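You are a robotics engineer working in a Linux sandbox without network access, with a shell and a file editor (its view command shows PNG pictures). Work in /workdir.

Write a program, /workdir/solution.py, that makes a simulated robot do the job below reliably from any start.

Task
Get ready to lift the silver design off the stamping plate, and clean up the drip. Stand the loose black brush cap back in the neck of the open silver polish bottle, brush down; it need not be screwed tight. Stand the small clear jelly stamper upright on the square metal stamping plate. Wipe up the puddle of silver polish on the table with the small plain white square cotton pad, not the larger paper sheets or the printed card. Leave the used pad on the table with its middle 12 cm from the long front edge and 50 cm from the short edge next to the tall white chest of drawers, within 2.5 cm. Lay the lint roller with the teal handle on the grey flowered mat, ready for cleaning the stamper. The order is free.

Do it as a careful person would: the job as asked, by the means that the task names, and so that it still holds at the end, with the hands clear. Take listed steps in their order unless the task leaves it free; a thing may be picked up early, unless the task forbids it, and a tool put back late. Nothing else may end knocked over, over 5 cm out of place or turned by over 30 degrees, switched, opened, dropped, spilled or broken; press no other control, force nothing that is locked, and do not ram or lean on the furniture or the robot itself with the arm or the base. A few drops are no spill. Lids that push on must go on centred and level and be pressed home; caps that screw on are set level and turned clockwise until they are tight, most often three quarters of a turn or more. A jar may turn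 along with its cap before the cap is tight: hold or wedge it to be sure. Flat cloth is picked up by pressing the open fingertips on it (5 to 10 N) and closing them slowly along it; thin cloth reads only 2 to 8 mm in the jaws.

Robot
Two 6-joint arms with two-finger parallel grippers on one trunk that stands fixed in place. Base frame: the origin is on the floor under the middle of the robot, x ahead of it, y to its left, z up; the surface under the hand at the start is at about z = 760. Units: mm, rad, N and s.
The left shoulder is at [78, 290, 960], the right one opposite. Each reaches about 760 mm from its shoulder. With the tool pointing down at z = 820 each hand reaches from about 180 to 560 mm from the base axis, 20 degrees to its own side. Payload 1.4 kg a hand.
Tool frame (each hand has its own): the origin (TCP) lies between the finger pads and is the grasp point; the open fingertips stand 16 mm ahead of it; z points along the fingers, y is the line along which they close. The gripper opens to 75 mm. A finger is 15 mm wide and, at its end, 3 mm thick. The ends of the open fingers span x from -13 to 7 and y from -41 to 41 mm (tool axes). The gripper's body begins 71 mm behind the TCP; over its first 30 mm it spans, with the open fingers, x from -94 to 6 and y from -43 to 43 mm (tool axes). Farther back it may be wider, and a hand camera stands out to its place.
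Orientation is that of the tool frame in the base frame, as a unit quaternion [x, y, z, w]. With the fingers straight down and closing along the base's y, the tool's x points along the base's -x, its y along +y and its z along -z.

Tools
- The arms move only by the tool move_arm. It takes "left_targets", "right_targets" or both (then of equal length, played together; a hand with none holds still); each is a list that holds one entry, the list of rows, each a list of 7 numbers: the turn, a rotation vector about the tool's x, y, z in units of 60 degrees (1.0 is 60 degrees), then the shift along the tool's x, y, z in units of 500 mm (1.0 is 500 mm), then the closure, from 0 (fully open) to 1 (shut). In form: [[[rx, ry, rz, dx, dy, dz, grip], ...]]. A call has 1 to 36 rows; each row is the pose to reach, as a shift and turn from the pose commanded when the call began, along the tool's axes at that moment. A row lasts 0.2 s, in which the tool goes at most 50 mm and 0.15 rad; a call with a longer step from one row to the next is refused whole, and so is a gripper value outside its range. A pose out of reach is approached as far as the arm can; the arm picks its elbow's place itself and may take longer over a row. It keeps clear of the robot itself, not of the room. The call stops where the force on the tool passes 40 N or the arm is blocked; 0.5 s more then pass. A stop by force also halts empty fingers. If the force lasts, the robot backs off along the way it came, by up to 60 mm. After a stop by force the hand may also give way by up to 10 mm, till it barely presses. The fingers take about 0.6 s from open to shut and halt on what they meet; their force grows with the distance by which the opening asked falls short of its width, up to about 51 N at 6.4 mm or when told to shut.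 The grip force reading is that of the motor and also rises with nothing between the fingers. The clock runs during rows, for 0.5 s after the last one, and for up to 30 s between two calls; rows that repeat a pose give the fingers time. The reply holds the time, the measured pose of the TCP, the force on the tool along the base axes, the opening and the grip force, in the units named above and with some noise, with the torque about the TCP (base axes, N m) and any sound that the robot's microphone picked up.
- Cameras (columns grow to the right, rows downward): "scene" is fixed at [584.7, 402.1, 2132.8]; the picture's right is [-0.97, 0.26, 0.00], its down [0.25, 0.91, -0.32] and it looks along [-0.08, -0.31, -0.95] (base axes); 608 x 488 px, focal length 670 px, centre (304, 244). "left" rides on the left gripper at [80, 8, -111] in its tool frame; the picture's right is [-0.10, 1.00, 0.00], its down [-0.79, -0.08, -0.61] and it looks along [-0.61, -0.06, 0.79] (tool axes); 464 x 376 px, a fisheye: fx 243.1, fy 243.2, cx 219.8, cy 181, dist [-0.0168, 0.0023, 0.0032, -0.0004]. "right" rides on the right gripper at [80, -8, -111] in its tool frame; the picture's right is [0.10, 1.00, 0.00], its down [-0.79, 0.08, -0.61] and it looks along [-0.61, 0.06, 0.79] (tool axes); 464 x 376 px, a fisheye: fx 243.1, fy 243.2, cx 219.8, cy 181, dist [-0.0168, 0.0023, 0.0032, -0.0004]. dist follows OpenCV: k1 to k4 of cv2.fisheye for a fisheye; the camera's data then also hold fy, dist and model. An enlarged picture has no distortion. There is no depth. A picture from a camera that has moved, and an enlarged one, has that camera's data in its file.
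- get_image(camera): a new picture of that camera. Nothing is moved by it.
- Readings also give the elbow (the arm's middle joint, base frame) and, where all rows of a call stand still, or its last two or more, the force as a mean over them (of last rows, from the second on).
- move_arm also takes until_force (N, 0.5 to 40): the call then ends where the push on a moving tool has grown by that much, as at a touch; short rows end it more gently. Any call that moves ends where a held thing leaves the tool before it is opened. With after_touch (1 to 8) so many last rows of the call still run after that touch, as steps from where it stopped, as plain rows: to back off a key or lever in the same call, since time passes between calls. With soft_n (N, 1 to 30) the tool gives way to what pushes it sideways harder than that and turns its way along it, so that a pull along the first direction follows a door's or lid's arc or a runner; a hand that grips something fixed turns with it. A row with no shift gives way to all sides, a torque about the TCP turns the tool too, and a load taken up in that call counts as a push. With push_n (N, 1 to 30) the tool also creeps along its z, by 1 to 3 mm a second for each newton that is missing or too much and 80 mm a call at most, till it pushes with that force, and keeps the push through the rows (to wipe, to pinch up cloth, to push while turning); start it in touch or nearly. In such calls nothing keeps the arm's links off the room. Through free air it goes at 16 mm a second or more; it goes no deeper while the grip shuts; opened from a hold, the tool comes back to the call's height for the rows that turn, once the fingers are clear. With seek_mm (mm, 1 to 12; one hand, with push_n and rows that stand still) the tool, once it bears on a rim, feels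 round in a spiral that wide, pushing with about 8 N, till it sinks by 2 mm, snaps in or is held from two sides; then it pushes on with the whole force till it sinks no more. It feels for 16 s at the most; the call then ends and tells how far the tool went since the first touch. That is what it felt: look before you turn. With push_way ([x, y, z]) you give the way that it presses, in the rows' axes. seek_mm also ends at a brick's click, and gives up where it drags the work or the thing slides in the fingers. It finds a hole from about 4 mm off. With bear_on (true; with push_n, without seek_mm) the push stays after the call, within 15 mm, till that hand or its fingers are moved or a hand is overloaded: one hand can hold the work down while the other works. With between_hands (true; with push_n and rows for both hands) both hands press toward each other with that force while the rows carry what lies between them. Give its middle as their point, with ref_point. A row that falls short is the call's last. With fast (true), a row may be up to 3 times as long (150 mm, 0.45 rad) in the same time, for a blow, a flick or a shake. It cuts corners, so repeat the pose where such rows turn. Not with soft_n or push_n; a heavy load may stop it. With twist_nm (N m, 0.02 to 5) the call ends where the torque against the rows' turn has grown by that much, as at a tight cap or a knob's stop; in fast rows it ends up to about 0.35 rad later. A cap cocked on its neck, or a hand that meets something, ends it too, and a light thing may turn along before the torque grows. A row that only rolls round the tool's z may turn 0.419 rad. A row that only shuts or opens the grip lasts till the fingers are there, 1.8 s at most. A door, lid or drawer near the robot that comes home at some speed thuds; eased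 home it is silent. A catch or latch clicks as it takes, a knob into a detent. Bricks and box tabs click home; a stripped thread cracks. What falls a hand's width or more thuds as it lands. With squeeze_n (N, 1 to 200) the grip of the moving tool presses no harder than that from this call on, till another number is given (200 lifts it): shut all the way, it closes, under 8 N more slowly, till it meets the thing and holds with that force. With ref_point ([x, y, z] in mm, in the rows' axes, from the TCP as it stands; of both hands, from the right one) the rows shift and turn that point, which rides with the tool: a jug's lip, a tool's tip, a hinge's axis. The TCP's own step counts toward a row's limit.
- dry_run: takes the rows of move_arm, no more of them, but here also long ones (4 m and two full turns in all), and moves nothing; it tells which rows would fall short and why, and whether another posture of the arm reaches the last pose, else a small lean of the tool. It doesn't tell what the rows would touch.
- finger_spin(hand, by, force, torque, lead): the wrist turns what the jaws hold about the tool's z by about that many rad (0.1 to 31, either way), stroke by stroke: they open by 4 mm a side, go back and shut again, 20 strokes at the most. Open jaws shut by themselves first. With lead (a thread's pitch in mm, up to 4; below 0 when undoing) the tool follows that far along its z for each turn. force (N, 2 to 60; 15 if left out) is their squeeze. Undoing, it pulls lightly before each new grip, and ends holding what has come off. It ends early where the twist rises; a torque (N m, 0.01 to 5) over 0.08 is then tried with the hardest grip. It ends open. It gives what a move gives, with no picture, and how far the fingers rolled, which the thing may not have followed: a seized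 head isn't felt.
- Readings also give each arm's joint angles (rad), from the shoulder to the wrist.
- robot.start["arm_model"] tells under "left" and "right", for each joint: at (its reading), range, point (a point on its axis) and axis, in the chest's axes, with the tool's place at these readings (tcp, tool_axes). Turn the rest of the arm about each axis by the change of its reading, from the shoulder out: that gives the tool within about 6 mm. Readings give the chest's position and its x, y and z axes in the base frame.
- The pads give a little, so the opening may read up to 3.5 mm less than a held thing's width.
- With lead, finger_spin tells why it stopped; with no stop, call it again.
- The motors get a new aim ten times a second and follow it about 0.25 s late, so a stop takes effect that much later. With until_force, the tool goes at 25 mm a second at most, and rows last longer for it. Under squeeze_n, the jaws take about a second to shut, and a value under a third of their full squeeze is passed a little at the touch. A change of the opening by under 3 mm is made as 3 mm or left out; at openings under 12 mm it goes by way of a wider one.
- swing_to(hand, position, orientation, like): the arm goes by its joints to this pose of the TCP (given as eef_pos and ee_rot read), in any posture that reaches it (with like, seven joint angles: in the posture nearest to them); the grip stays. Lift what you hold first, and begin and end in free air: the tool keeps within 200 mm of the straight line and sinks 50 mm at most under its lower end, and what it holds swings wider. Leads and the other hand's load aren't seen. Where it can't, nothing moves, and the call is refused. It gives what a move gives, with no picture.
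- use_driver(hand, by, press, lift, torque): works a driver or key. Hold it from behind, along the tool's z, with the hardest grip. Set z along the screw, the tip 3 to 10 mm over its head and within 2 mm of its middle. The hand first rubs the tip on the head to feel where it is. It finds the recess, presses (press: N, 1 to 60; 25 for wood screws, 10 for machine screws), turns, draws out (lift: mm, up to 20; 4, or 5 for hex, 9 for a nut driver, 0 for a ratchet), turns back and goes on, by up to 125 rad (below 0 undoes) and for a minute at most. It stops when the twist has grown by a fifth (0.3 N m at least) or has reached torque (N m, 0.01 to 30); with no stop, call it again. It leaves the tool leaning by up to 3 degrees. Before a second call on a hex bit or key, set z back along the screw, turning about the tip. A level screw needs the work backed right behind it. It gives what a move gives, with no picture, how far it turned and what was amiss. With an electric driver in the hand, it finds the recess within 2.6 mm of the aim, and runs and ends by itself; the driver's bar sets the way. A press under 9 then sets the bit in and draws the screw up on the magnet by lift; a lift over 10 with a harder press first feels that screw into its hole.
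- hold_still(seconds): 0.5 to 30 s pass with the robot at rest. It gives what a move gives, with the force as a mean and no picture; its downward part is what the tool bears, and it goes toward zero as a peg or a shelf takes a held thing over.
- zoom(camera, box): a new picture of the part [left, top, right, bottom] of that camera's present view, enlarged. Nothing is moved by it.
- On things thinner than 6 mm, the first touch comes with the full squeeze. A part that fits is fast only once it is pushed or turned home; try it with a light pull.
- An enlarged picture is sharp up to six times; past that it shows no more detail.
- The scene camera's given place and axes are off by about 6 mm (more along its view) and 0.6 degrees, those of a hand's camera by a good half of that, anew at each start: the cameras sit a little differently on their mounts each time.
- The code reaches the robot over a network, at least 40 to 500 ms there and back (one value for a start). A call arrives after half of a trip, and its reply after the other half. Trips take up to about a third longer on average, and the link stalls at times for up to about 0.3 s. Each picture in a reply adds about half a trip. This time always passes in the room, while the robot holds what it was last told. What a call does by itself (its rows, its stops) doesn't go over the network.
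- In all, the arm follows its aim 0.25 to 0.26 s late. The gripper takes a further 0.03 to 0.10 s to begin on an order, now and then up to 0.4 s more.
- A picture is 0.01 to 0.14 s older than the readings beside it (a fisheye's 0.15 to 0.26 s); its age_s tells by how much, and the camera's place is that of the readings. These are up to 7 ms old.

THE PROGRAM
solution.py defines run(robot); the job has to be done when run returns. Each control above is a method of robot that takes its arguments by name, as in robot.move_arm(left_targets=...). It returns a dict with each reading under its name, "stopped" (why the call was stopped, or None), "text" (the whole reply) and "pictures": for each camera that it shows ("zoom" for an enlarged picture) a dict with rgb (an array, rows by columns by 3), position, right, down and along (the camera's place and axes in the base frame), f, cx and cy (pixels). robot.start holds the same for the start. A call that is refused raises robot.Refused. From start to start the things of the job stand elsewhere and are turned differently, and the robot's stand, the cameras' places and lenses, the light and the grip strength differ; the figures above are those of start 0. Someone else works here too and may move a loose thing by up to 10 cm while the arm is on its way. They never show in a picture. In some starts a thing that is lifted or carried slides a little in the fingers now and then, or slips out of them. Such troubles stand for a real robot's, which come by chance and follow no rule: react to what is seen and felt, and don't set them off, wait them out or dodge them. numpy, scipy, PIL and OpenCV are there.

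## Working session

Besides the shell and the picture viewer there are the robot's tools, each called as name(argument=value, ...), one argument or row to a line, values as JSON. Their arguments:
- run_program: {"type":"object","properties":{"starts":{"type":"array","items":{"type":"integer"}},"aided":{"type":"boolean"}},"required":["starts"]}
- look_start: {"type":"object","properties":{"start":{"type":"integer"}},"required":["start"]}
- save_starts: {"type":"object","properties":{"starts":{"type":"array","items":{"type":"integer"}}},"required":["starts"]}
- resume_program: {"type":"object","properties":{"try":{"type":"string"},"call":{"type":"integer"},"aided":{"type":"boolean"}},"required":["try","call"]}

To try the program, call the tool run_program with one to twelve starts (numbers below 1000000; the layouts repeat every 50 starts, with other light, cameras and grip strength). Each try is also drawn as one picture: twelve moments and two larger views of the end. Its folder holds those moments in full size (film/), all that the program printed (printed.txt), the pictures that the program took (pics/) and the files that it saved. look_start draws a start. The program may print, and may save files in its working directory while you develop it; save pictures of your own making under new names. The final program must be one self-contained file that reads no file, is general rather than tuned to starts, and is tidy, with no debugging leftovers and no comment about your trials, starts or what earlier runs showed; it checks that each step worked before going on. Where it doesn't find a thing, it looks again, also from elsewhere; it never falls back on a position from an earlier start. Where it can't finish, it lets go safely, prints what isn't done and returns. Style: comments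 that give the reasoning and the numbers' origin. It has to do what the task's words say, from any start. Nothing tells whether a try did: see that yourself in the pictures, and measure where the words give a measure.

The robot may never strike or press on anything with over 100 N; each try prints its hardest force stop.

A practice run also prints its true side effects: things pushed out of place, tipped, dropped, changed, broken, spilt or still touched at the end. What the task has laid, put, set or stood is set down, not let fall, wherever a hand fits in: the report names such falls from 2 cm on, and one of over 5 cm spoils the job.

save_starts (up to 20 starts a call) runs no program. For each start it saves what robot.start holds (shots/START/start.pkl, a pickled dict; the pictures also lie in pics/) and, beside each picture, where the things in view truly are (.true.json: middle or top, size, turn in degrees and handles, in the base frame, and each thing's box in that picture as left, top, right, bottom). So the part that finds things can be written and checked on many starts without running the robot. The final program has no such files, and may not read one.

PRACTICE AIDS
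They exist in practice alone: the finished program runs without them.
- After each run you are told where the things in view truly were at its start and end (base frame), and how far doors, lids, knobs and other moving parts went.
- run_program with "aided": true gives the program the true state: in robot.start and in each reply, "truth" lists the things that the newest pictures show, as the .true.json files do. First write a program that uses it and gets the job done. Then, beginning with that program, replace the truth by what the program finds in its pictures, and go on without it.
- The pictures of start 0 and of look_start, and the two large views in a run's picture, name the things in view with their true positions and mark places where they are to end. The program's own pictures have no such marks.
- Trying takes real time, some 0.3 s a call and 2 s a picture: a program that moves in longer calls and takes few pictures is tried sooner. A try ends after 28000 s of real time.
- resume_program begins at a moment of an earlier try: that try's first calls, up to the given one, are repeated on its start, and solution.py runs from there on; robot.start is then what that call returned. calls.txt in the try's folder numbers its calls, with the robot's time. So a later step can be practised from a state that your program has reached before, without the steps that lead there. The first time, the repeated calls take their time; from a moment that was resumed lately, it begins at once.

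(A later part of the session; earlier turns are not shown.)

View /workdir/v/a.png

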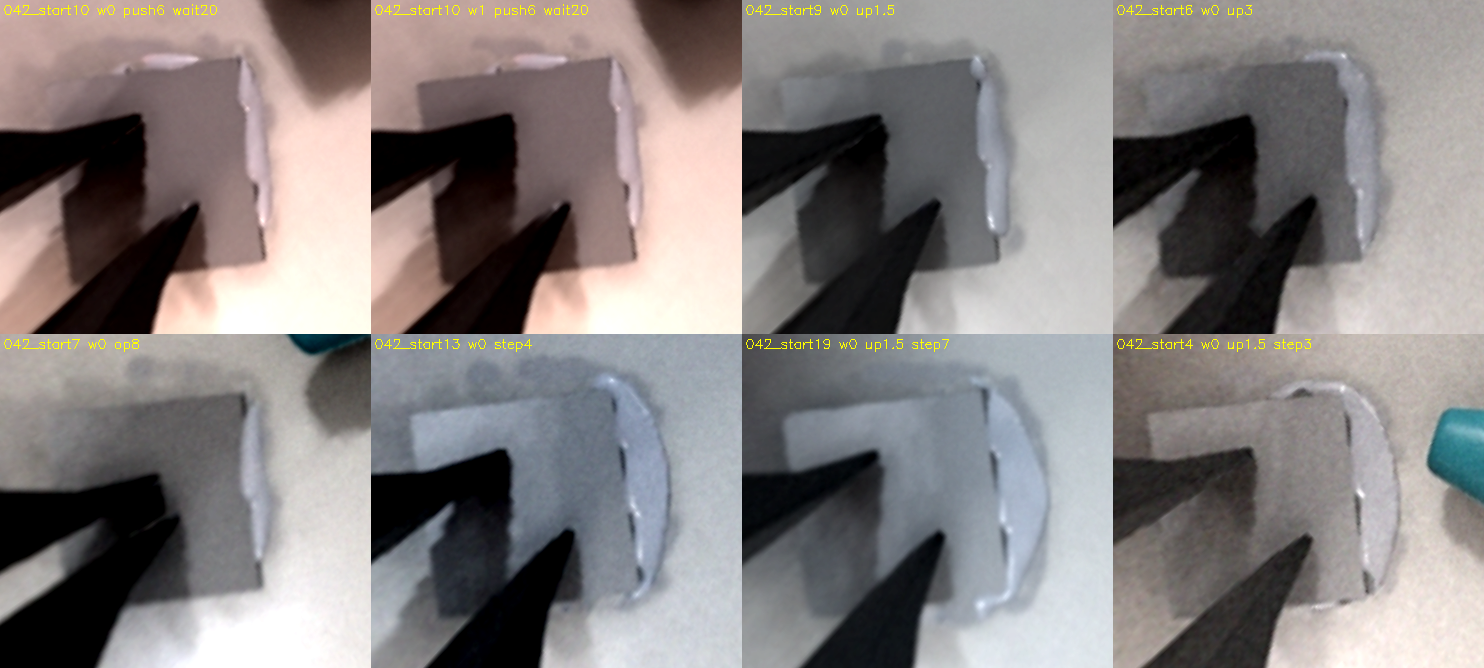

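```bash
cd /workdir; wc -l src/*.py; cat src/a_core.py src/b_outline.py
```

```text
  304 src/a_core.py
  125 src/b_outline.py
  296 src/c_arm.py
   98 src/d_plan.py
  197 src/e_things.py
  142 src/f_survey.py
  381 src/g_errand.py
  293 src/h_job.py
 1836 total
import contextlib
import copy

import cv2
import numpy as np
from scipy import ndimage
from scipy.optimize import least_squares
from scipy.spatial.transform import Rotation

# All lengths are mm, in the base frame. The things' sizes were measured in enlarged pictures.
TABLE_Z = 760.0
MAT_Z = 761.0
MAT_HALF = np.array([142.5, 210.0])
UP = np.array([0.0, 0.0, 1.0])


class Trouble(Exception):
    """A step did not work out; the caller may look again and retry."""


# ---------------------------------------------------------------- geometry

def turn(axis, angle):
    return Rotation.from_rotvec(np.multiply.outer(angle, np.eye(3)[axis])).as_matrix()


def heading(angle):
    return np.stack([np.cos(angle), np.sin(angle), np.zeros_like(angle)], -1)


def unit(v):
    return v / np.linalg.norm(v, axis=-1, keepdims=True)


def rotvec(R):
    return Rotation.from_matrix(R).as_rotvec()


def spin(v):
    return Rotation.from_rotvec(v).as_matrix()


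def at_height(p, z):
    return np.array([p[0], p[1], z], float)


def combinations(*values):
    return [a.ravel() for a in np.meshgrid(*values, indexing="ij")]


def leaning(azimuth, lean):
    """Tool axes with the fingers leaning from straight down toward an azimuth, closing level."""
    return turn(2, azimuth) @ turn(1, np.pi - lean)


def grid(centre, half, step, yaw=0.0):
    """Points of a level rectangle; rows run along its own x, columns along its y."""
    x, y = (np.arange(-h, h + step / 2, step) for h in half)
    R = turn(2, yaw)
    return centre + x[:, None, None] * R[:, 0] + y[None, :, None] * R[:, 1]


def corners(centre, half, yaw=0.0):
    signs = np.array([[1, 1], [1, -1], [-1, -1], [-1, 1]])
    return centre + (signs * half) @ turn(2, yaw)[:, :2].T


def grey(rgb):
    return cv2.cvtColor(rgb, cv2.COLOR_RGB2GRAY).astype(np.float32)


def peak(values):
    """Place of the largest value along the last axis, refined by a parabola, and that value."""
    k = np.clip(values.argmax(-1), 1, values.shape[-1] - 2)[..., None]
    a, b, c = (np.take_along_axis(values, k + i, -1)[..., 0] for i in (-1, 0, 1))
    return k[..., 0] + np.clip((c - a) / np.maximum(2 * (2 * b - a - c), 1e-9), -1, 1), b


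# ---------------------------------------------------------------- cameras

class View:
    """A picture and the camera that took it."""

    def __init__(self, picture):
        self.rgb = picture["rgb"]
        self.C = np.array(picture["position"], float)
        u, _, vt = np.linalg.svd(np.stack([picture[k] for k in ("right", "down", "along")], 1))
        self.R = u @ vt
        self.f = np.array([picture["f"], picture.get("fy", picture["f"])])
        self.centre = np.array([picture["cx"], picture["cy"]]) - 0.5  # arrays index pixel middles
        self.dist = picture["dist"] if picture.get("model") == "fisheye" else None
        self.size = np.array(self.rgb.shape[1::-1])

    def placed(self, C, R):
        other = copy.copy(self)
        other.C, other.R = C, R
        return other

    def nudged(self, v):
        return self.placed(self.C + v[3:6], self.R @ spin(v[:3]))

    def _stretch(self, angle):
        return np.polyval([*self.dist[::-1], 1.0], angle * angle)

    def pixels(self, points):
        d = (np.asarray(points, float) - self.C) @ self.R
        if self.dist is None:
            return d[..., :2] / np.maximum(d[..., 2:], 1e-3) * self.f + self.centre
        r = np.hypot(d[..., :1], d[..., 1:2]) + 1e-9
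        angle = np.arctan2(r, d[..., 2:])
        return d[..., :2] / r * angle * self._stretch(angle) * self.f + self.centre

    def rays(self, pixels):
        n = (np.asarray(pixels, float) - self.centre) / self.f
        if self.dist is None:
            return unit(np.concatenate([n, np.ones_like(n[..., :1])], -1)) @ self.R.T
        angle = r = np.linalg.norm(n, axis=-1, keepdims=True) + 1e-9
        for _ in range(3):
            angle = r / self._stretch(angle)
        return np.concatenate([n / r * np.sin(angle), np.cos(angle)], -1) @ self.R.T

    def hit(self, pixels, z):
        d = self.rays(pixels)
        return self.C + d * (z - self.C[2]) / np.minimum(d[..., 2:], -1e-3)

    def inset(self, points):
        """How many pixels inside the picture's frame the points fall."""
        uv = self.pixels(points)
        return np.minimum(uv, self.size - 1 - uv).min(-1)

    def sample(self, points, image=None):
        uv = self.pixels(points).astype(np.float32)
        return cv2.remap(self.rgb if image is None else image, uv, None, cv2.INTER_LINEAR,
                         borderMode=cv2.BORDER_REPLICATE)


def mosaic(views, points):
    """Colours of a 2-D array of points, blended from overlapping views; black where unseen."""
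    total = np.zeros(points.shape, np.float32)
    weight = np.zeros(points.shape[:2] + (1,), np.float32)
    for view in views:
        w = np.clip(view.inset(points), 0, 30)[..., None]
        if w.any():
            total += view.sample(points) * w
            weight += w
    return total / np.maximum(weight, 1e-6)


class SceneCamera:
    """The fixed camera. Its given place is only approximate, until the mat has refined it."""

    def __init__(self, robot):
        self.robot = robot
        self.view = View(robot.start["pictures"]["scene"])

    def picture(self):
        picture = self.robot.get_image(camera="scene")["pictures"]["scene"]
        return View(picture).placed(self.view.C, self.view.R)

    def cover(self, outline, step):
        """Enlarged pictures that together show a convex outline at about step mm a pixel."""
        view = self.view
        uv = view.pixels(outline)
        depth = (outline.mean(0) - view.C) @ view.R[:, 2]
        size = view.size * np.clip(step * view.f[0] / depth, 1 / 6, 1)
        low = np.clip(uv.min(0), 0, view.size - size)
        high = np.clip(uv.max(0) - size, low, view.size - size)
        counts = np.ceil((high - low) / (0.95 * size)).astype(int) + 1
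        views = []
        for u, v in zip(*combinations(*(np.linspace(*a) for a in zip(low, high, counts)))):
            box = np.float32([u, v] + size * np.array([[0, 0], [1, 0], [1, 1], [0, 1]]))
            if cv2.intersectConvexConvex(box, np.float32(uv))[0] > 1:
                reply = self.robot.zoom(camera="scene", box=box[[0, 2]].ravel().tolist())
                views.append(View(reply["pictures"]["zoom"]).placed(view.C, view.R))
        return views


class Mat:
    """The flowered mat: a sharp top view of it is the map by which the hands find their place."""

    STEP = 0.4

    def __init__(self, scene):
        self.scene, self._rays = scene, {}
        self.refresh(trust=1.0)

    def outline(self, margin=0.0):
        return corners(self.centre, MAT_HALF + margin, self.yaw)

    def local(self, points):
        return ((points - self.centre) @ turn(2, self.yaw))[..., :2]

    def refresh(self, trust=1e4):
        """Finds the mat and maps it. Only the first time may that move the scene camera's place."""
        self._find_roughly()
        self._fit_edges(self.scene.cover(self.outline(30), self.STEP), trust)
        self.points = grid(self.centre, MAT_HALF + 25, self.STEP, self.yaw)
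        self.rgb = mosaic(self.views, self.points)
        self.grey = grey(self.rgb)
        seen = ndimage.minimum_filter(self.grey, 9) > 0
        self._soft = cv2.GaussianBlur(self.grey, (0, 0), 1.2) * seen

    def _find_roughly(self):
        """The rectangle of the mat's size that is darker inside than outside on all four sides."""
        view, step, best = self.scene.picture(), 4.0, (0.0,)
        nx, ny = np.round(MAT_HALF / step).astype(int)
        for yaw in np.radians(np.arange(-30, 31, 1.5)):
            points = grid(np.array([620.0, 0.0, MAT_Z]), (360, 520), step, yaw)
            shade = np.log(grey(view.sample(points)) + 5)
            score = 0.0
            for axis, half, length in ((0, nx, ny), (1, ny, nx)):
                rise = np.roll(shade, -2, axis) - np.roll(shade, 2, axis)
                for side in (1, -1):
                    edge = ndimage.uniform_filter1d(np.clip(side * rise, -0.4, 0.4), 2 * length, 1 - axis)
                    score = score + np.roll(edge, -side * half, axis) / 4
            k = np.unravel_index(score.argmax(), score.shape)
            best = max(best, (score[k], yaw, points[k]), key=lambda b: b[0])
        if best[0] < 0.12:
            raise Trouble("the mat is not in sight")
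        _, self.yaw, self.centre = best

    def _fit_edges(self, views, trust):
        """Four straight edges of known length fix the camera's height and lean over the table."""
        given, centre, yaw = self.scene.view, self.centre, self.yaw
        v = np.zeros(9)

        def errors(v, edges):
            camera, R = given.nudged(v), turn(2, yaw + v[8])
            off = [((camera.hit(uv, MAT_Z) - centre - [v[6], v[7], 0]) @ R)[:, axis] - place
                   for axis, place, uv in edges]
            return np.concatenate(off + [trust * v[:3] / 0.06, trust * v[3:6] / 50])

        for reach in (12, 3, 1.5):
            edges, camera = [], given.nudged(v)
            self.views = [view.placed(camera.C, camera.R) for view in views]
            for axis, side in ((0, 1), (0, -1), (1, 1), (1, -1)):
                along = np.arange(20 - MAT_HALF[1 - axis], MAT_HALF[1 - axis] - 20, 3.0)
                out = side * turn(2, self.yaw)[:, axis]
                line = self.centre + MAT_HALF[axis] * out + along[:, None] * turn(2, self.yaw)[:, 1 - axis]
                shade = grey(mosaic(self.views, line[:, None] + np.arange(-reach, reach, 0.2)[:, None] * out))
                k, rise = peak(ndimage.gaussian_filter1d(shade, 2, axis=1, order=1))
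                good = (rise > 2) & (shade.min(1) > 0)
                found = line + (0.2 * k - reach)[:, None] * out
                edges.append((axis, side * MAT_HALF[axis], camera.pixels(found[good])))
            fit = least_squares(errors, v, args=(edges,), loss="cauchy", f_scale=reach / 10,
                                x_scale=[0.001] * 3 + [1] * 5 + [0.001])
            v = fit.x
            self.centre, self.yaw = centre + [v[6], v[7], 0], yaw + v[8]
        if (np.abs(fit.fun) < 0.3).sum() < 150:
            raise Trouble("the mat's edges are not clear")
        self.scene.view = camera = given.nudged(v)
        self.views = [view.placed(camera.C, camera.R) for view in views]

    def _expected(self, view):
        """The map as a camera would see it, and where it is known."""
        key = (*view.f, *view.centre)
        if key not in self._rays:
            u, v = ((np.arange(2 * n) + 0.5) / 2 - 0.5 for n in view.size)
            self._rays[key] = (view.rays(np.stack(np.meshgrid(u, v), -1)) @ view.R).astype(np.float32)
        d = self._rays[key] @ (view.R.T @ turn(2, self.yaw)).astype(np.float32)
        start = self.local(view.C) - self.local(self.points[0, 0])
        place = (start + d[..., :2] * ((MAT_Z - view.C[2]) / np.minimum(d[..., 2:], -1e-3))) / self.STEP
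        image = cv2.remap(self._soft, place[..., ::-1].astype(np.float32), None, cv2.INTER_LINEAR)
        image, known = (cv2.resize(a, tuple(view.size), interpolation=cv2.INTER_AREA)
                        for a in (image, np.float32(image > 0)))
        return image, known > 0.99

    def _matches(self, view, shade, reach, half):
        """Map points and the pixels at which the patches round them are really seen."""
        expected, known = self._expected(view)
        known = ndimage.minimum_filter(known, 2 * half + 1, mode="constant")
        padded = cv2.copyMakeBorder(shade, *[reach] * 4, cv2.BORDER_REPLICATE)
        pairs = []
        for y, x in np.argwhere(known[::half, ::half]) * half:
            patch = expected[y - half:y + half + 1, x - half:x + half + 1]
            if patch.std() < 8:
                continue
            window = padded[y - half:y + half + 1 + 2 * reach, x - half:x + half + 1 + 2 * reach]
            fit = cv2.matchTemplate(window, patch, cv2.TM_CCOEFF_NORMED)
            _, best, _, (i, j) = cv2.minMaxLoc(fit)
            if best > 0.65 and 0 < min(i, j) and max(i, j) < 2 * reach:
                pairs.append((x, y, x + peak(fit[j])[0] - reach, y + peak(fit[:, i])[0] - reach))
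        pairs = np.array(pairs, float).reshape(-1, 4)
        return view.hit(pairs[:, :2], MAT_Z), pairs[:, 2:]

    def locate(self, view, reach):
        """A hand camera's true place, searched within reach pixels; None if the match is poor."""
        shade, v = grey(view.rgb), np.zeros(6)

        def errors(v, points, seen):
            return np.concatenate([(view.nudged(v).pixels(points) - seen).ravel(), v[:3] * 2, v[3:] / 30])

        for reach, half in ((reach, 14), (6, 10), (3, 8), (3, 8), (3, 8)):
            found, before = self._matches(view.nudged(v), shade, reach, half), v
            if len(found[0]) < 12:
                return None
            for scale in (reach / 3, reach / 10):
                fit = least_squares(errors, v, args=found, loss="cauchy", f_scale=scale,
                                    x_scale=[0.005] * 3 + [1] * 3)
                v = fit.x
            if reach == 3 and np.abs(v - before)[3:].max() < 0.3:
                break
        good = np.linalg.norm(fit.fun[:-6].reshape(-1, 2), axis=1) < 0.6
        return view.nudged(v) if good.sum() >= 45 and good.mean() > 0.6 else None


# ---------------------------------------------------------------- outlines

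class Edges:
    """The edges of a view, faint and strong alike, against which outlines are scored."""

    def __init__(self, view, blur):
        self.view = view
        shade = cv2.GaussianBlur(np.log(view.rgb.astype(np.float32) + 12), (0, 0), blur)
        gy, gx = np.gradient(shade * blur, axis=(0, 1))
        field = np.dstack([(gx * gx - gy * gy).mean(2), (2 * gx * gy).mean(2)])  # doubled angles
        energy = cv2.GaussianBlur((gx * gx + gy * gy).mean(2), (0, 0), 2 * blur)
        self.seen = seen = ndimage.minimum_filter(view.rgb.max(2), int(6 * blur)) > 0
        grain = 4 * np.percentile(energy[seen], 15) if seen.any() else 1.0
        self.field = field * (seen / (2 * energy + grain + 1e-4))[..., None].astype(np.float32)

    def along(self, line):
        """For lines (..., points, 3): about 1 where a piece follows an edge, -1 across one."""
        uv = self.view.pixels(line).astype(np.float32)
        t = unit(uv[..., 1:, :] - uv[..., :-1, :] + np.float32(1e-6))
        middle = (uv[..., 1:, :] + uv[..., :-1, :]) / 2
        field = lookup(self.field, middle)
        return (t[..., 1] ** 2 - t[..., 0] ** 2) * field[..., 0] - 2 * t[..., 0] * t[..., 1] * field[..., 1]

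    def score(self, lines):
        return np.concatenate([self.along(line) for line in lines], -1).mean(-1)


def lookup(image, uv):
    """Values of an image at any number of places; zero outside of it."""
    flat = uv.reshape(-1, 2).astype(np.float32)
    padded = np.pad(flat, ((0, 512 - len(flat) % 512), (0, 0))).reshape(-1, 512, 2)
    values = cv2.remap(image, padded, None, cv2.INTER_LINEAR)
    return values.reshape(-1, *image.shape[2:])[:len(flat)].reshape(uv.shape[:-1] + image.shape[2:])


def search(score, start, reach, step, halvings=0):
    """The parameters within reach of start that score best, on a grid and then on finer ones."""
    best, reach, step = (np.array(a, float) for a in (start, reach, step))
    counts = np.round(reach / step).astype(int)
    for _ in range(halvings + 1):
        tried = best + np.stack(combinations(*(np.arange(-n, n + 1) for n in counts)), -1) * step
        scores = np.concatenate([score(part) for part in np.array_split(tried, len(tried) // 3000 + 1)])
        best, step, counts = tried[scores.argmax()], step / 2, np.minimum(counts, 2)
    return best, scores.max()


def arc(centre, axis, radius, eye, first=-np.pi, last=np.pi, count=33):
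    """Part of a circle round an axis; the angles count from the side that faces the eye."""
    side = unit(np.cross(axis, eye - centre) + 1e-9)
    near = np.cross(side, axis)
    angles = np.linspace(first, last, count)[:, None]
    return centre[..., None, :] + radius * (np.cos(angles) * near[..., None, :] + np.sin(angles) * side[..., None, :])


def flanks(a, b, radius, eye, count=9):
    """The two side outlines of a cylinder from a to b; radius may be a column, one for each point."""
    axis = unit(b - a)
    away = np.cross(axis, eye - a) + 1e-9
    distance = np.linalg.norm(away, axis=-1, keepdims=True)
    side, toward = away / distance, np.minimum(np.mean(radius) / distance, 1)
    line = a[..., None, :] + np.linspace(0, 1, count)[:, None] * (b - a)[..., None, :]
    return [line + radius * (toward * np.cross(side, axis) + s * np.sqrt(1 - toward ** 2) * side)[..., None, :]
            for s in (1, -1)]


def polyline(vertices, count):
    """Lines through vertices (..., n, 3), each side cut into count pieces."""
    return np.concatenate([np.linspace(vertices[..., i, :], vertices[..., i + 1, :], count, endpoint=False, axis=-2)
                           for i in range(vertices.shape[-2] - 1)] + [vertices[..., -1:, :]], -2)


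def disc(radius):
    return cv2.getStructuringElement(cv2.MORPH_ELLIPSE, (2 * int(radius) + 1,) * 2)


def broad(mask, radius):
    """The parts of a mask in which a disc of so many pixels fits."""
    return cv2.morphologyEx(np.uint8(mask), cv2.MORPH_OPEN, disc(radius)) > 0


class Plan(Edges):
    """Views from one place as one picture of a level rectangle, as if taken straight from above."""

    def __init__(self, views, centre, half, step, margin=0.0):
        self.points, self.step, self.z = grid(centre, np.add(half, margin), step), step, centre[2]
        eye = views[0].C
        cy, cx, f = (eye - self.points[0, 0]) / step + [0.5, 0.5, 0]
        super().__init__(View(dict(rgb=mosaic(views, self.points).astype(np.uint8), position=eye, right=[0, 1, 0],
                                   down=[1, 0, 0], along=-UP, f=f, cx=cx, cy=cy)), 1.2)
        shade, skip = np.log(grey(self.view.rgb) + 12), int(4 / step)
        coarse, rim = shade[::skip, ::skip], int(margin / 4) + 1
        ground = ndimage.percentile_filter(coarse[rim:-rim, rim:-rim], 30, 31)  # of the 12 cm around
        self.relief = shade - cv2.resize(np.pad(ground, rim, "edge"), tuple(self.view.size))

    def blurred(self, image, mm):
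        return cv2.GaussianBlur(np.float32(image), (0, 0), mm / self.step)

    def distance_to(self, mask):
        """A function that gives the level distance of points from a mask; large outside the plan."""
        nearness = np.maximum(100 - self.step * cv2.distanceTransform(np.uint8(~mask), cv2.DIST_L2, 5), 0)
        return lambda points: 100 - lookup(nearness, (points[..., 1::-1] - self.points[0, 0, 1::-1]) / self.step)

    def overhead(self, image, z):
        """An image of this plan, moved so that what is z high appears straight over its place."""
        zoom = self.zoom(z)
        warp = np.column_stack([zoom * np.eye(2), (1 - zoom) * self.view.centre])
        return cv2.warpAffine(image, warp, tuple(self.view.size), flags=cv2.INTER_LINEAR | cv2.WARP_INVERSE_MAP)

    def zoom(self, z):
        return (self.view.C[2] - self.z) / (self.view.C[2] - z)

    def scan(self, lines):
        """Scores at every place for an outline that is given round the origin, at about one height."""
        z = np.concatenate(lines)[:, 2].mean()
        ends = [polyline(line[:, 1::-1], 8) * self.zoom(z) / self.step for line in lines]
        t = unit(np.concatenate([np.diff(e, axis=0) for e in ends]) + 1e-9)
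        uv = np.round(np.concatenate([(e[1:] + e[:-1]) / 2 for e in ends])).astype(int)
        half, total = np.abs(uv).max(), 0
        for channel, weight in enumerate((t[:, 1] ** 2 - t[:, 0] ** 2, -2 * t[:, 0] * t[:, 1])):
            kernel = np.zeros((2 * half + 1,) * 2, np.float32)
            np.add.at(kernel, (uv[:, 1] + half, uv[:, 0] + half), weight / len(uv))
            total = total + cv2.filter2D(self.field[..., channel], -1, kernel, borderType=cv2.BORDER_CONSTANT)
        return self.overhead(total, z)
```

```bash
cd /workdir; cat src/c_arm.py src/d_plan.py
```

```text
# ---------------------------------------------------------------- arms

# Joint ranges and link lengths as robot.start["arm_model"] gives them (its third joint is fixed).
LOW = np.array([-2.583, -1.536, 0.035, -1.536, 0.035, -2.059])
HIGH = np.array([3.019, 2.059, 3.054, 1.536, 3.107, 2.059])
UPPER_ARM, FOREARM, FOREARM_BEND = 264.0, np.hypot(60, 245), np.arctan2(60, 245)
WRIST_TO_TCP = np.array([44.0, 0.0, 166.3])
OPEN = 75.0
# A finger's outline as its camera sees it, in tool axes, with y counted from the pad.
FINGER = np.array([(-29, 0, -14), (-20.5, 0, 0), (-8, 0, 15.5), (6.5, 0, 15.5), (6.5, 1.9, 15.8), (6.5, 2.3, 15.2),
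                   (6.5, 4.3, 4), (6.5, 6.4, -8), (6.5, 7.8, -16)])


class Arm:
    """One arm. Poses given to it and by it are true ones, as the hand camera sees them on the mat.

    The readings differ from the truth mostly by a fixed offset of each joint. These offsets are
    fitted to all sightings so far; what is left of the last sighting is applied near to it.
    """

    # Expected sizes of: joint offsets, the shoulder's place, the links' sag.
    PRIOR = np.array([0.04] * 6 + [8.0] * 3 + [0.015] * 2)

    def __init__(self, robot, side):
        self.robot, self.side = robot, side
        self.sign = 1.0 if side == "right" else -1.0
        self.shoulder = np.array([60.0, -300.0 * self.sign, 960.0])
        self.reply = robot.start
        self.anchor()
        self.closure = 0.0
        self.mat = None
        self.errors = np.zeros(len(self.PRIOR))
        self.sightings = []
        self.rest = None
        self.lens = View(robot.start["pictures"][side])
        p, R = self.reading()
        self.mount = R.T @ (self.lens.C - p), R.T @ self.lens.R

    # -- readings and kinematics

    def reading(self):
        return (np.array(self.reply[self.side + "_eef_pos"], float),
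                Rotation.from_quat(self.reply[self.side + "_ee_rot"]).as_matrix())

    def joints(self):
        return np.delete(self.reply[self.side + "_joint angles"], 2)

    def width(self):
        return self.reply[self.side + "_width"]

    def links(self, q):
        """Shoulder, elbow, both wrist points, and the tool's place and axes, for joint angles."""
        R = turn(2, self.sign * q[..., 0])
        points = [self.shoulder + R @ [20.0, 0, 0]]
        for joint, link in ((1, [0, 0, UPPER_ARM]), (2, [-60.0, 0, 245]), (3, [0, 0, 74.0])):
            R = R @ turn(1, q[..., joint])
            points.append(points[-1] + R @ link)
        R = R @ turn(0, self.sign * (q[..., 4] - np.pi / 2)) @ turn(2, self.sign * q[..., 5])
        return (*points, points[-1] + R @ WRIST_TO_TCP, R)

    def forward(self, q):
        return self.links(q)[4:]

    def inverse(self, p, R):
        """Joint angles (elbow up) for tool poses, and by how much the arm could stretch farther."""
        x, z = R[..., 0], R[..., 2]
        wrist = p - R @ WRIST_TO_TCP - self.shoulder
        azimuth = np.arctan2(wrist[..., 1], wrist[..., 0])
        out, side = heading(azimuth), heading(azimuth + np.pi / 2)
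        pitch = np.arctan2((z * out).sum(-1), z[..., 2]) % (2 * np.pi)
        r = (wrist * out).sum(-1) - 20 - 74 * np.sin(pitch)
        h = wrist[..., 2] - 74 * np.cos(pitch)
        span = np.hypot(r, h)
        bend = np.arccos(np.clip((span ** 2 - UPPER_ARM ** 2 - FOREARM ** 2) / (2 * UPPER_ARM * FOREARM), -1, 1))
        lift = np.arctan2(r, h) - np.arctan2(FOREARM * np.sin(bend), UPPER_ARM + FOREARM * np.cos(bend))
        x0 = np.cos(pitch)[..., None] * out - np.sin(pitch)[..., None] * UP
        roll = np.arctan2((x * np.cross(z, x0)).sum(-1), (x * x0).sum(-1))
        yaw = -np.arcsin(np.clip((z * side).sum(-1), -1, 1))
        elbow = bend + FOREARM_BEND
        q = [self.sign * azimuth, lift, elbow, pitch - lift - elbow, np.pi / 2 + self.sign * yaw, self.sign * roll]
        return np.stack(q, -1), UPPER_ARM + FOREARM - span

    def _offsets(self, q, errors):
        sag = np.zeros_like(q)
        forearm = np.sin(q[..., 1] + q[..., 2] - FOREARM_BEND)
        sag[..., 1] = errors[9] * (np.sin(q[..., 1]) + forearm / 2)
        sag[..., 2] = errors[10] * forearm
        return errors[:6] + sag

    def _modelled(self, q, errors):
        p, R = self.forward(q + self._offsets(q, errors))
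        return p + errors[6:9], R

    def _leftover(self, q):
        if self.rest is None:
            return np.zeros(6)
        near, rest = self.rest
        return np.exp(-np.sum((q - near) ** 2, -1) / 0.25)[..., None] * rest

    def true_pose(self, q):
        p, R = self._modelled(q, self.errors)
        rest = self._leftover(q)
        return p + rest[..., :3], spin(rest[..., 3:]) @ R

    def pose(self):
        return self.true_pose(self.joints())

    def solve(self, p, R):
        """The joint readings at which the tool truly has a pose, and the reach to spare."""
        p = p - self.errors[6:9]
        q, _ = self.inverse(p, R)
        rest = self._leftover(q - self._offsets(q, self.errors))
        q, spare = self.inverse(p - rest[..., :3], spin(-rest[..., 3:]) @ R)
        q = q - self._offsets(q, self.errors)
        bend = q[..., 2] - FOREARM_BEND  # the controller, too, must take the elbow for bent
        return q, np.minimum(spare, (UPPER_ARM + FOREARM) * bend * np.abs(bend) / 8)

    # -- the hand camera

    def _camera(self, p, R):
        return p + R @ self.mount[0], R @ self.mount[1]

    def find_fingers(self):
        """Corrects the camera's place on the hand by the outlines of the open fingers."""
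        p, R = self.pose()
        view = self.enlarged(p + np.array([[6, 39, 15], [6, -39, 15]]) @ R.T, 14).placed(*self.mount)
        finger = polyline(FINGER, 4) + [0, self.width() / 2, 0]
        offset = np.zeros(3)
        for blur, reach, step, halvings in ((3, 12, 1, 0), (1.2, 1, 0.25, 1)):
            edges = Edges(view, blur)
            offset, score = search(lambda v: edges.score([v[:, None] + finger * [1, s, 1] for s in (1, -1)]),
                                   offset, [reach] * 3, [step] * 3, halvings)
        if score > 0.55:
            self.mount = self.mount[0] - offset, self.mount[1]
        return score > 0.55

    def camera(self):
        return self.lens.placed(*self._camera(*self.pose()))

    def picture(self):
        picture = self.robot.get_image(camera=self.side)["pictures"][self.side]
        return View(picture).placed(*self._camera(*self.pose()))

    def enlarged(self, points, margin=8):
        """An enlarged picture of the part of the view that holds the points."""
        camera = self.camera()
        uv = camera.pixels(points)
        half = max((np.ptp(uv, axis=0) / 2).max() + margin, 40)
        middle = (uv.min(0) + uv.max(0)) / 2
        box = np.concatenate([np.maximum(middle - half, 0), np.minimum(middle + half, camera.size)])
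        if (box[2:] - box[:2]).min() < 20:
            raise Trouble("the place to look at is out of the hand camera's view")
        view = View(self.robot.zoom(camera=self.side, box=box.tolist())["pictures"]["zoom"])
        return view.placed(camera.C, camera.R)

    def locate(self):
        """Finds the hand's true pose over the mat. Returns the picture, or None if it did not."""
        self.reply = self.robot.hold_still(seconds=0.5)
        picture = self.picture()
        view = self.mat.locate(picture, 12) if self.sightings else None
        view = view or self.mat.locate(picture, 36)  # 6 degrees and 20 mm at the worst
        if view is None:
            return None
        q = self.joints()
        self.sightings = [s for s in self.sightings if np.abs(s[0] - q).max() > 0.04] + [(q, view.C, view.R)]
        qs, Cs, Rs = map(np.array, zip(*self.sightings))

        def misses(errors):  # the joints' play is about 1.5 mm and 0.3 degrees
            C, R = self._camera(*self._modelled(qs, errors))
            turns = rotvec(R @ Rs.transpose(0, 2, 1))
            return np.concatenate([(C - Cs).ravel() / 1.5, turns.ravel() / 0.005, errors / self.PRIOR])

        self.errors = least_squares(misses, self.errors, x_scale=self.PRIOR, loss="soft_l1", f_scale=2).x
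        R = view.R @ self.mount[1].T
        p_model, R_model = self._modelled(q, self.errors)
        self.rest = q, np.concatenate([view.C - R @ self.mount[0] - p_model, rotvec(R @ R_model.T)])
        return view

    # -- motion

    def anchor(self):
        """Counts the aim, which the readings do not tell, from where the arm now rests."""
        self.aim = self.forward(self.joints())

    def play(self, poses, opening=None, **options):
        """Sends poses (as the readings count them), a row each."""
        if opening is not None:
            self.closure = float(np.clip(1 - opening / OPEN, 0, 1))
        for first in range(0, len(poses), 36):
            p0, R0 = self.aim
            part = poses[first:first + 36]
            rows = [[*(rotvec(R0.T @ R) / (np.pi / 3)), *(R0.T @ (p - p0) / 500), self.closure] for p, R in part]
            self.reply = self.robot.move_arm(**{self.side + "_targets": [np.array(rows).tolist()]}, **options)
            self.aim = part[-1]
            if self.reply["stopped"] or "out of reach" in self.reply["text"]:
                self.anchor()
                raise Trouble(f"the {self.side} arm was stopped: {self.reply['stopped'] or 'out of reach'}")

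    @staticmethod
    def feasible(stations):
        return np.clip(stations, np.maximum(LOW + 0.005, [-9, -9, FOREARM_BEND + 0.08, -9, -9, -9]), HIGH - 0.005)

    def rows(self, stations, step):
        """Poses along straight lines in joint space, from the present aim through the stations."""
        poses, q0 = [], self.inverse(*self.aim)[0]
        for q1 in stations:
            p, R = self.forward(np.linspace(q0, q1, 21))
            longest = max(np.linalg.norm(np.diff(p, axis=0), axis=1).max() / step,
                          np.linalg.norm(rotvec(R[1:] @ R[:-1].transpose(0, 2, 1)), axis=1).max() / 0.13)
            count = max(1, int(np.ceil(20 * longest)))
            poses += zip(*self.forward(np.linspace(q0, q1, count + 1)[1:]))
            q0 = q1
        return poses

    def swing(self, stations, step=40, opening=None):
        """A move through free air that ends with a dying wiggle.

        The wiggle frees the joints of their friction's lag (up to 10 mm), so that the arm rests
        where it is aimed.
        """
        stations, wiggle = self.feasible(stations), np.array([1, 1, -1, 1.5, 1.5, 1.5]) * 0.014
        ending = [np.clip(stations[-1] + a * wiggle, LOW, HIGH) for a in (1, -0.8, 0.6, -0.4, 0.2, 0)]
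        self.play(self.rows(stations, step) + [self.forward(q) for q in ending], opening)
        self.anchor()

    def glide(self, stops, step=2.5, R=None, **options):
        """Goes through true places near by, at step mm a row, and turns to R if that is far off.

        The aim keeps the lead that it has on the tool, so the joints' friction costs nothing as long
        as they keep their direction. A turn reverses some of them, and spoils the place by 2 mm.
        """
        p, axes = self.pose()
        turning = rotvec((axes if R is None else R) @ axes.T)
        turning *= np.linalg.norm(turning) > 0.035
        path = np.vstack([p, stops])
        lengths = np.linalg.norm(np.diff(path, axis=0, prepend=path[:1]), axis=1).cumsum()
        parts = np.linspace(0, 1, int(max(lengths[-1] / step, np.linalg.norm(turning) / 0.03)) + 2)
        points = np.stack([np.interp(parts * lengths[-1], lengths, c) for c in path.T], 1)
        q, _ = self.solve(points, spin(parts[:, None] * turning) @ axes)
        self.play(list(zip(*self.forward(self.feasible(self.inverse(*self.aim)[0] + q[1:] - q[0])))), **options)

    def approach(self, p, R):
        self.glide(p, R=R)
        self.locate()

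    def nudge(self, target, point=np.zeros(3)):
        """Takes a point of the tool (in its axes) to a place near by; returns how it is seen to miss.

        Only the base, the shoulder and the wrist's pitch move, which hardly turns the tool. The
        elbow's friction would swallow 2 degrees at each change of direction.
        """
        steps = np.eye(6)[[0, 1, 3]]
        p, R = self.true_pose(self.joints() + 1e-3 * np.vstack([np.zeros(6), steps]))
        places = p + R @ point
        change = 1e-3 * np.linalg.solve((places[1:] - places[0]).T, target - places[0]) @ steps
        self.play(self.rows([self.feasible(self.inverse(*self.aim)[0] + change)], 2.5))
        self.locate()
        p, R = self.pose()
        return p + R @ point - target

    def settle(self, p, within, tries=3):
        """Nudges the hand to a place, till it is seen within so many mm of it, level and in height."""
        for _ in range(tries):
            miss = self.nudge(p)
            if np.linalg.norm(miss[:2]) < within[0] and abs(miss[2]) < within[1]:
                return
        if np.linalg.norm(miss) > 7:
            raise Trouble(f"the {self.side} hand does not get to where it is sent")

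    def rise(self, height):
        """The aim goes 8 mm farther than the tool is to, for the play of the joints as they reverse."""
        p = self.pose()[0]
        self.glide([raised(self, p, h) + 8 * UP for h in (10, height)], 6)

    def withdraw(self):
        """Goes up, as far as it can reach, and parks."""
        p, R = self.pose()
        with contextlib.suppress(Trouble):
            self.rise(50)
        with contextlib.suppress(Trouble):
            self.swing([self.solve(raised(self, p, 130), R)[0]])
        self.park()

    def jaws(self, opening, **options):
        self.play([self.aim] * 3, opening, **options)
        return self.width()

    def aside(self, x, y, azimuth):
        """Joint angles for a place high over the arm's own side of the table, fingers down."""
        return self.inverse(np.array([x, -y * self.sign, 1005.0]), leaning(-azimuth * self.sign, 0.0))[0]

    def park(self):
        """Goes where the arm hides nothing from the scene camera."""
        self.swing([self.aside(300, 400, 0.5), self.aside(130, 490, 1.22)])


# ---------------------------------------------------------------- planning

def hand_shape(arm, opening):
    """The hand as balls (x, y, z, radius) in tool axes; from its description and side views."""
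    balls = []
    for z, back, thick in ((15.5, -9, 3), (9, -14, 3.5), (2, -19, 4.5), (-6, -25, 6), (-14, -30, 9.5),
                           (-23, -37, 13), (-33, -47, 17.5), (-45, -63, 23), (-57, -86, 28)):
        for x in np.linspace(6.5, back, int((6.5 - back) / 10) + 2):
            for y in (opening / 2, opening / 2 + thick):
                balls += [(x, y, z, 0), (x, -y, z, 0)]
    for x in np.linspace(-2, -89, 6):
        for y in np.linspace(-1, 1, 6):
            balls += [(x, y * max(38, opening / 2 + 21), -69, 9), (x, y * 38, -86, 9)]
    balls += [(-44, 0, -110, 34), (-44, 0, -135, 34), (-44, 0, -165, 40), (-44, 0, -200, 40), (-85, 0, -103, 16)]
    x, y, z = arm.mount[0]
    balls += [(rod, y, z - 12, 7) for rod in range(-10, 80, 10)] + [(x + 7.5, y, z - 10, 18)]
    return np.array(balls, float)


# An obstacle is a pair: a function that gives the level distance of points from it, and its top.
TABLE = (lambda points: np.zeros(points.shape[:-1]), MAT_Z)


def block(x, radius, top, half=(0, 0), ahead=0.0):
    """An obstacle at a thing's place: a rectangle, so far ahead along its heading, with a rim."""
    R = turn(2, x[2] if len(x) > 2 else 0.0)[:2, :2]

    def distance(points):
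        local = (points[..., :2] - x[:2]) @ R - [ahead, 0]
        return np.linalg.norm(np.maximum(np.abs(local) - half, 0), axis=-1) - radius

    return distance, top


STAND = block(np.array([45.0, 0]), 0, 880, (120, 420))  # the plate that bears the robot's arms


def clearance(balls, p, R, obstacles):
    """For each pose, the least gap between balls that ride with it and the obstacles."""
    points = p[:, None] + balls[:, :3] @ R.transpose(0, 2, 1)
    radii = np.broadcast_to(balls[:, 3], points.shape[:2])
    gaps = np.full(radii.shape, 40.0)
    for distance, top in obstacles:
        low = points[..., 2] - radii < top + 40
        gap = np.hypot(np.maximum(distance(points[low]), 0), np.maximum(points[low][:, 2] - top, 0)) - radii[low]
        gaps[low] = np.minimum(gaps[low], gap)
    return gaps.min(1)


def raised(arm, p, height, plumb=10.0):
    """A place over p: straight up at first, then also a little nearer, for the reach's sake."""
    return p + height * UP - 0.25 * max(height - plumb, 0) * unit((p - arm.shoulder) * [1, 1, 0])


def stretch(arm, p, R, plumb=10.0):
    """How near poses and the way down to them are to the arm's limits; infinite beyond them."""
    cost = 0.0
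    for place in (p, raised(arm, p, max(45, plumb), plumb)):
        q, spare = arm.solve(place, R)
        room = np.minimum(q - LOW, HIGH - q).min(-1)
        near = np.exp(-np.abs(spare) / 7) + np.exp(-np.abs(room) / 0.06)
        cost = cost + np.where((spare > 2) & (room > 0.02), near, np.inf)
    return cost


def crowding(arm, p, R, opening, obstacles, plumb=10.0):
    """How near the hand comes to things, at poses and on the way down; infinite where it touches."""
    balls = hand_shape(arm, opening)
    gaps = [clearance(balls, raised(arm, p, height, plumb), R, obstacles) for height in (0, 12, 28)]
    gap = np.min(gaps + [clearance(balls[balls[:, 2] < -20], p, R, [TABLE])], 0)
    return np.where(gap > 1.5, 3 * np.exp(-np.abs(gap) / 5), np.inf)


def cheapest(cost, further):
    """The least of cost + further(indices) and its index; further is slow, and never below 0."""
    order = np.argsort(cost)[:min(np.isfinite(cost).sum(), 12000)]
    best = (np.inf, 0)
    for first in range(0, len(order), 400):
        part = order[first:first + 400]
        if cost[part[0]] > best[0]:
            break
        total = cost[part] + further(part)
        best = min(best, (total.min(), part[total.argmin()]))
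    return best


def grasp_axes(axis, across, pitch, roll):
    """Tool axes for holding a rod: the fingers close across it and point pitch off its axis.

    They come from the side opposite to across, rolled about the axis; the hand's body lies over
    the end to which the axis points, its camera over the other.
    """
    inward = np.cos(roll)[:, None] * across + np.sin(roll)[:, None] * np.cross(axis, across)
    z = np.cos(pitch)[:, None] * axis + np.sin(pitch)[:, None] * inward
    x = np.cos(pitch)[:, None] * inward - np.sin(pitch)[:, None] * axis
    return np.stack([x, np.cross(z, x), z], -1)
```

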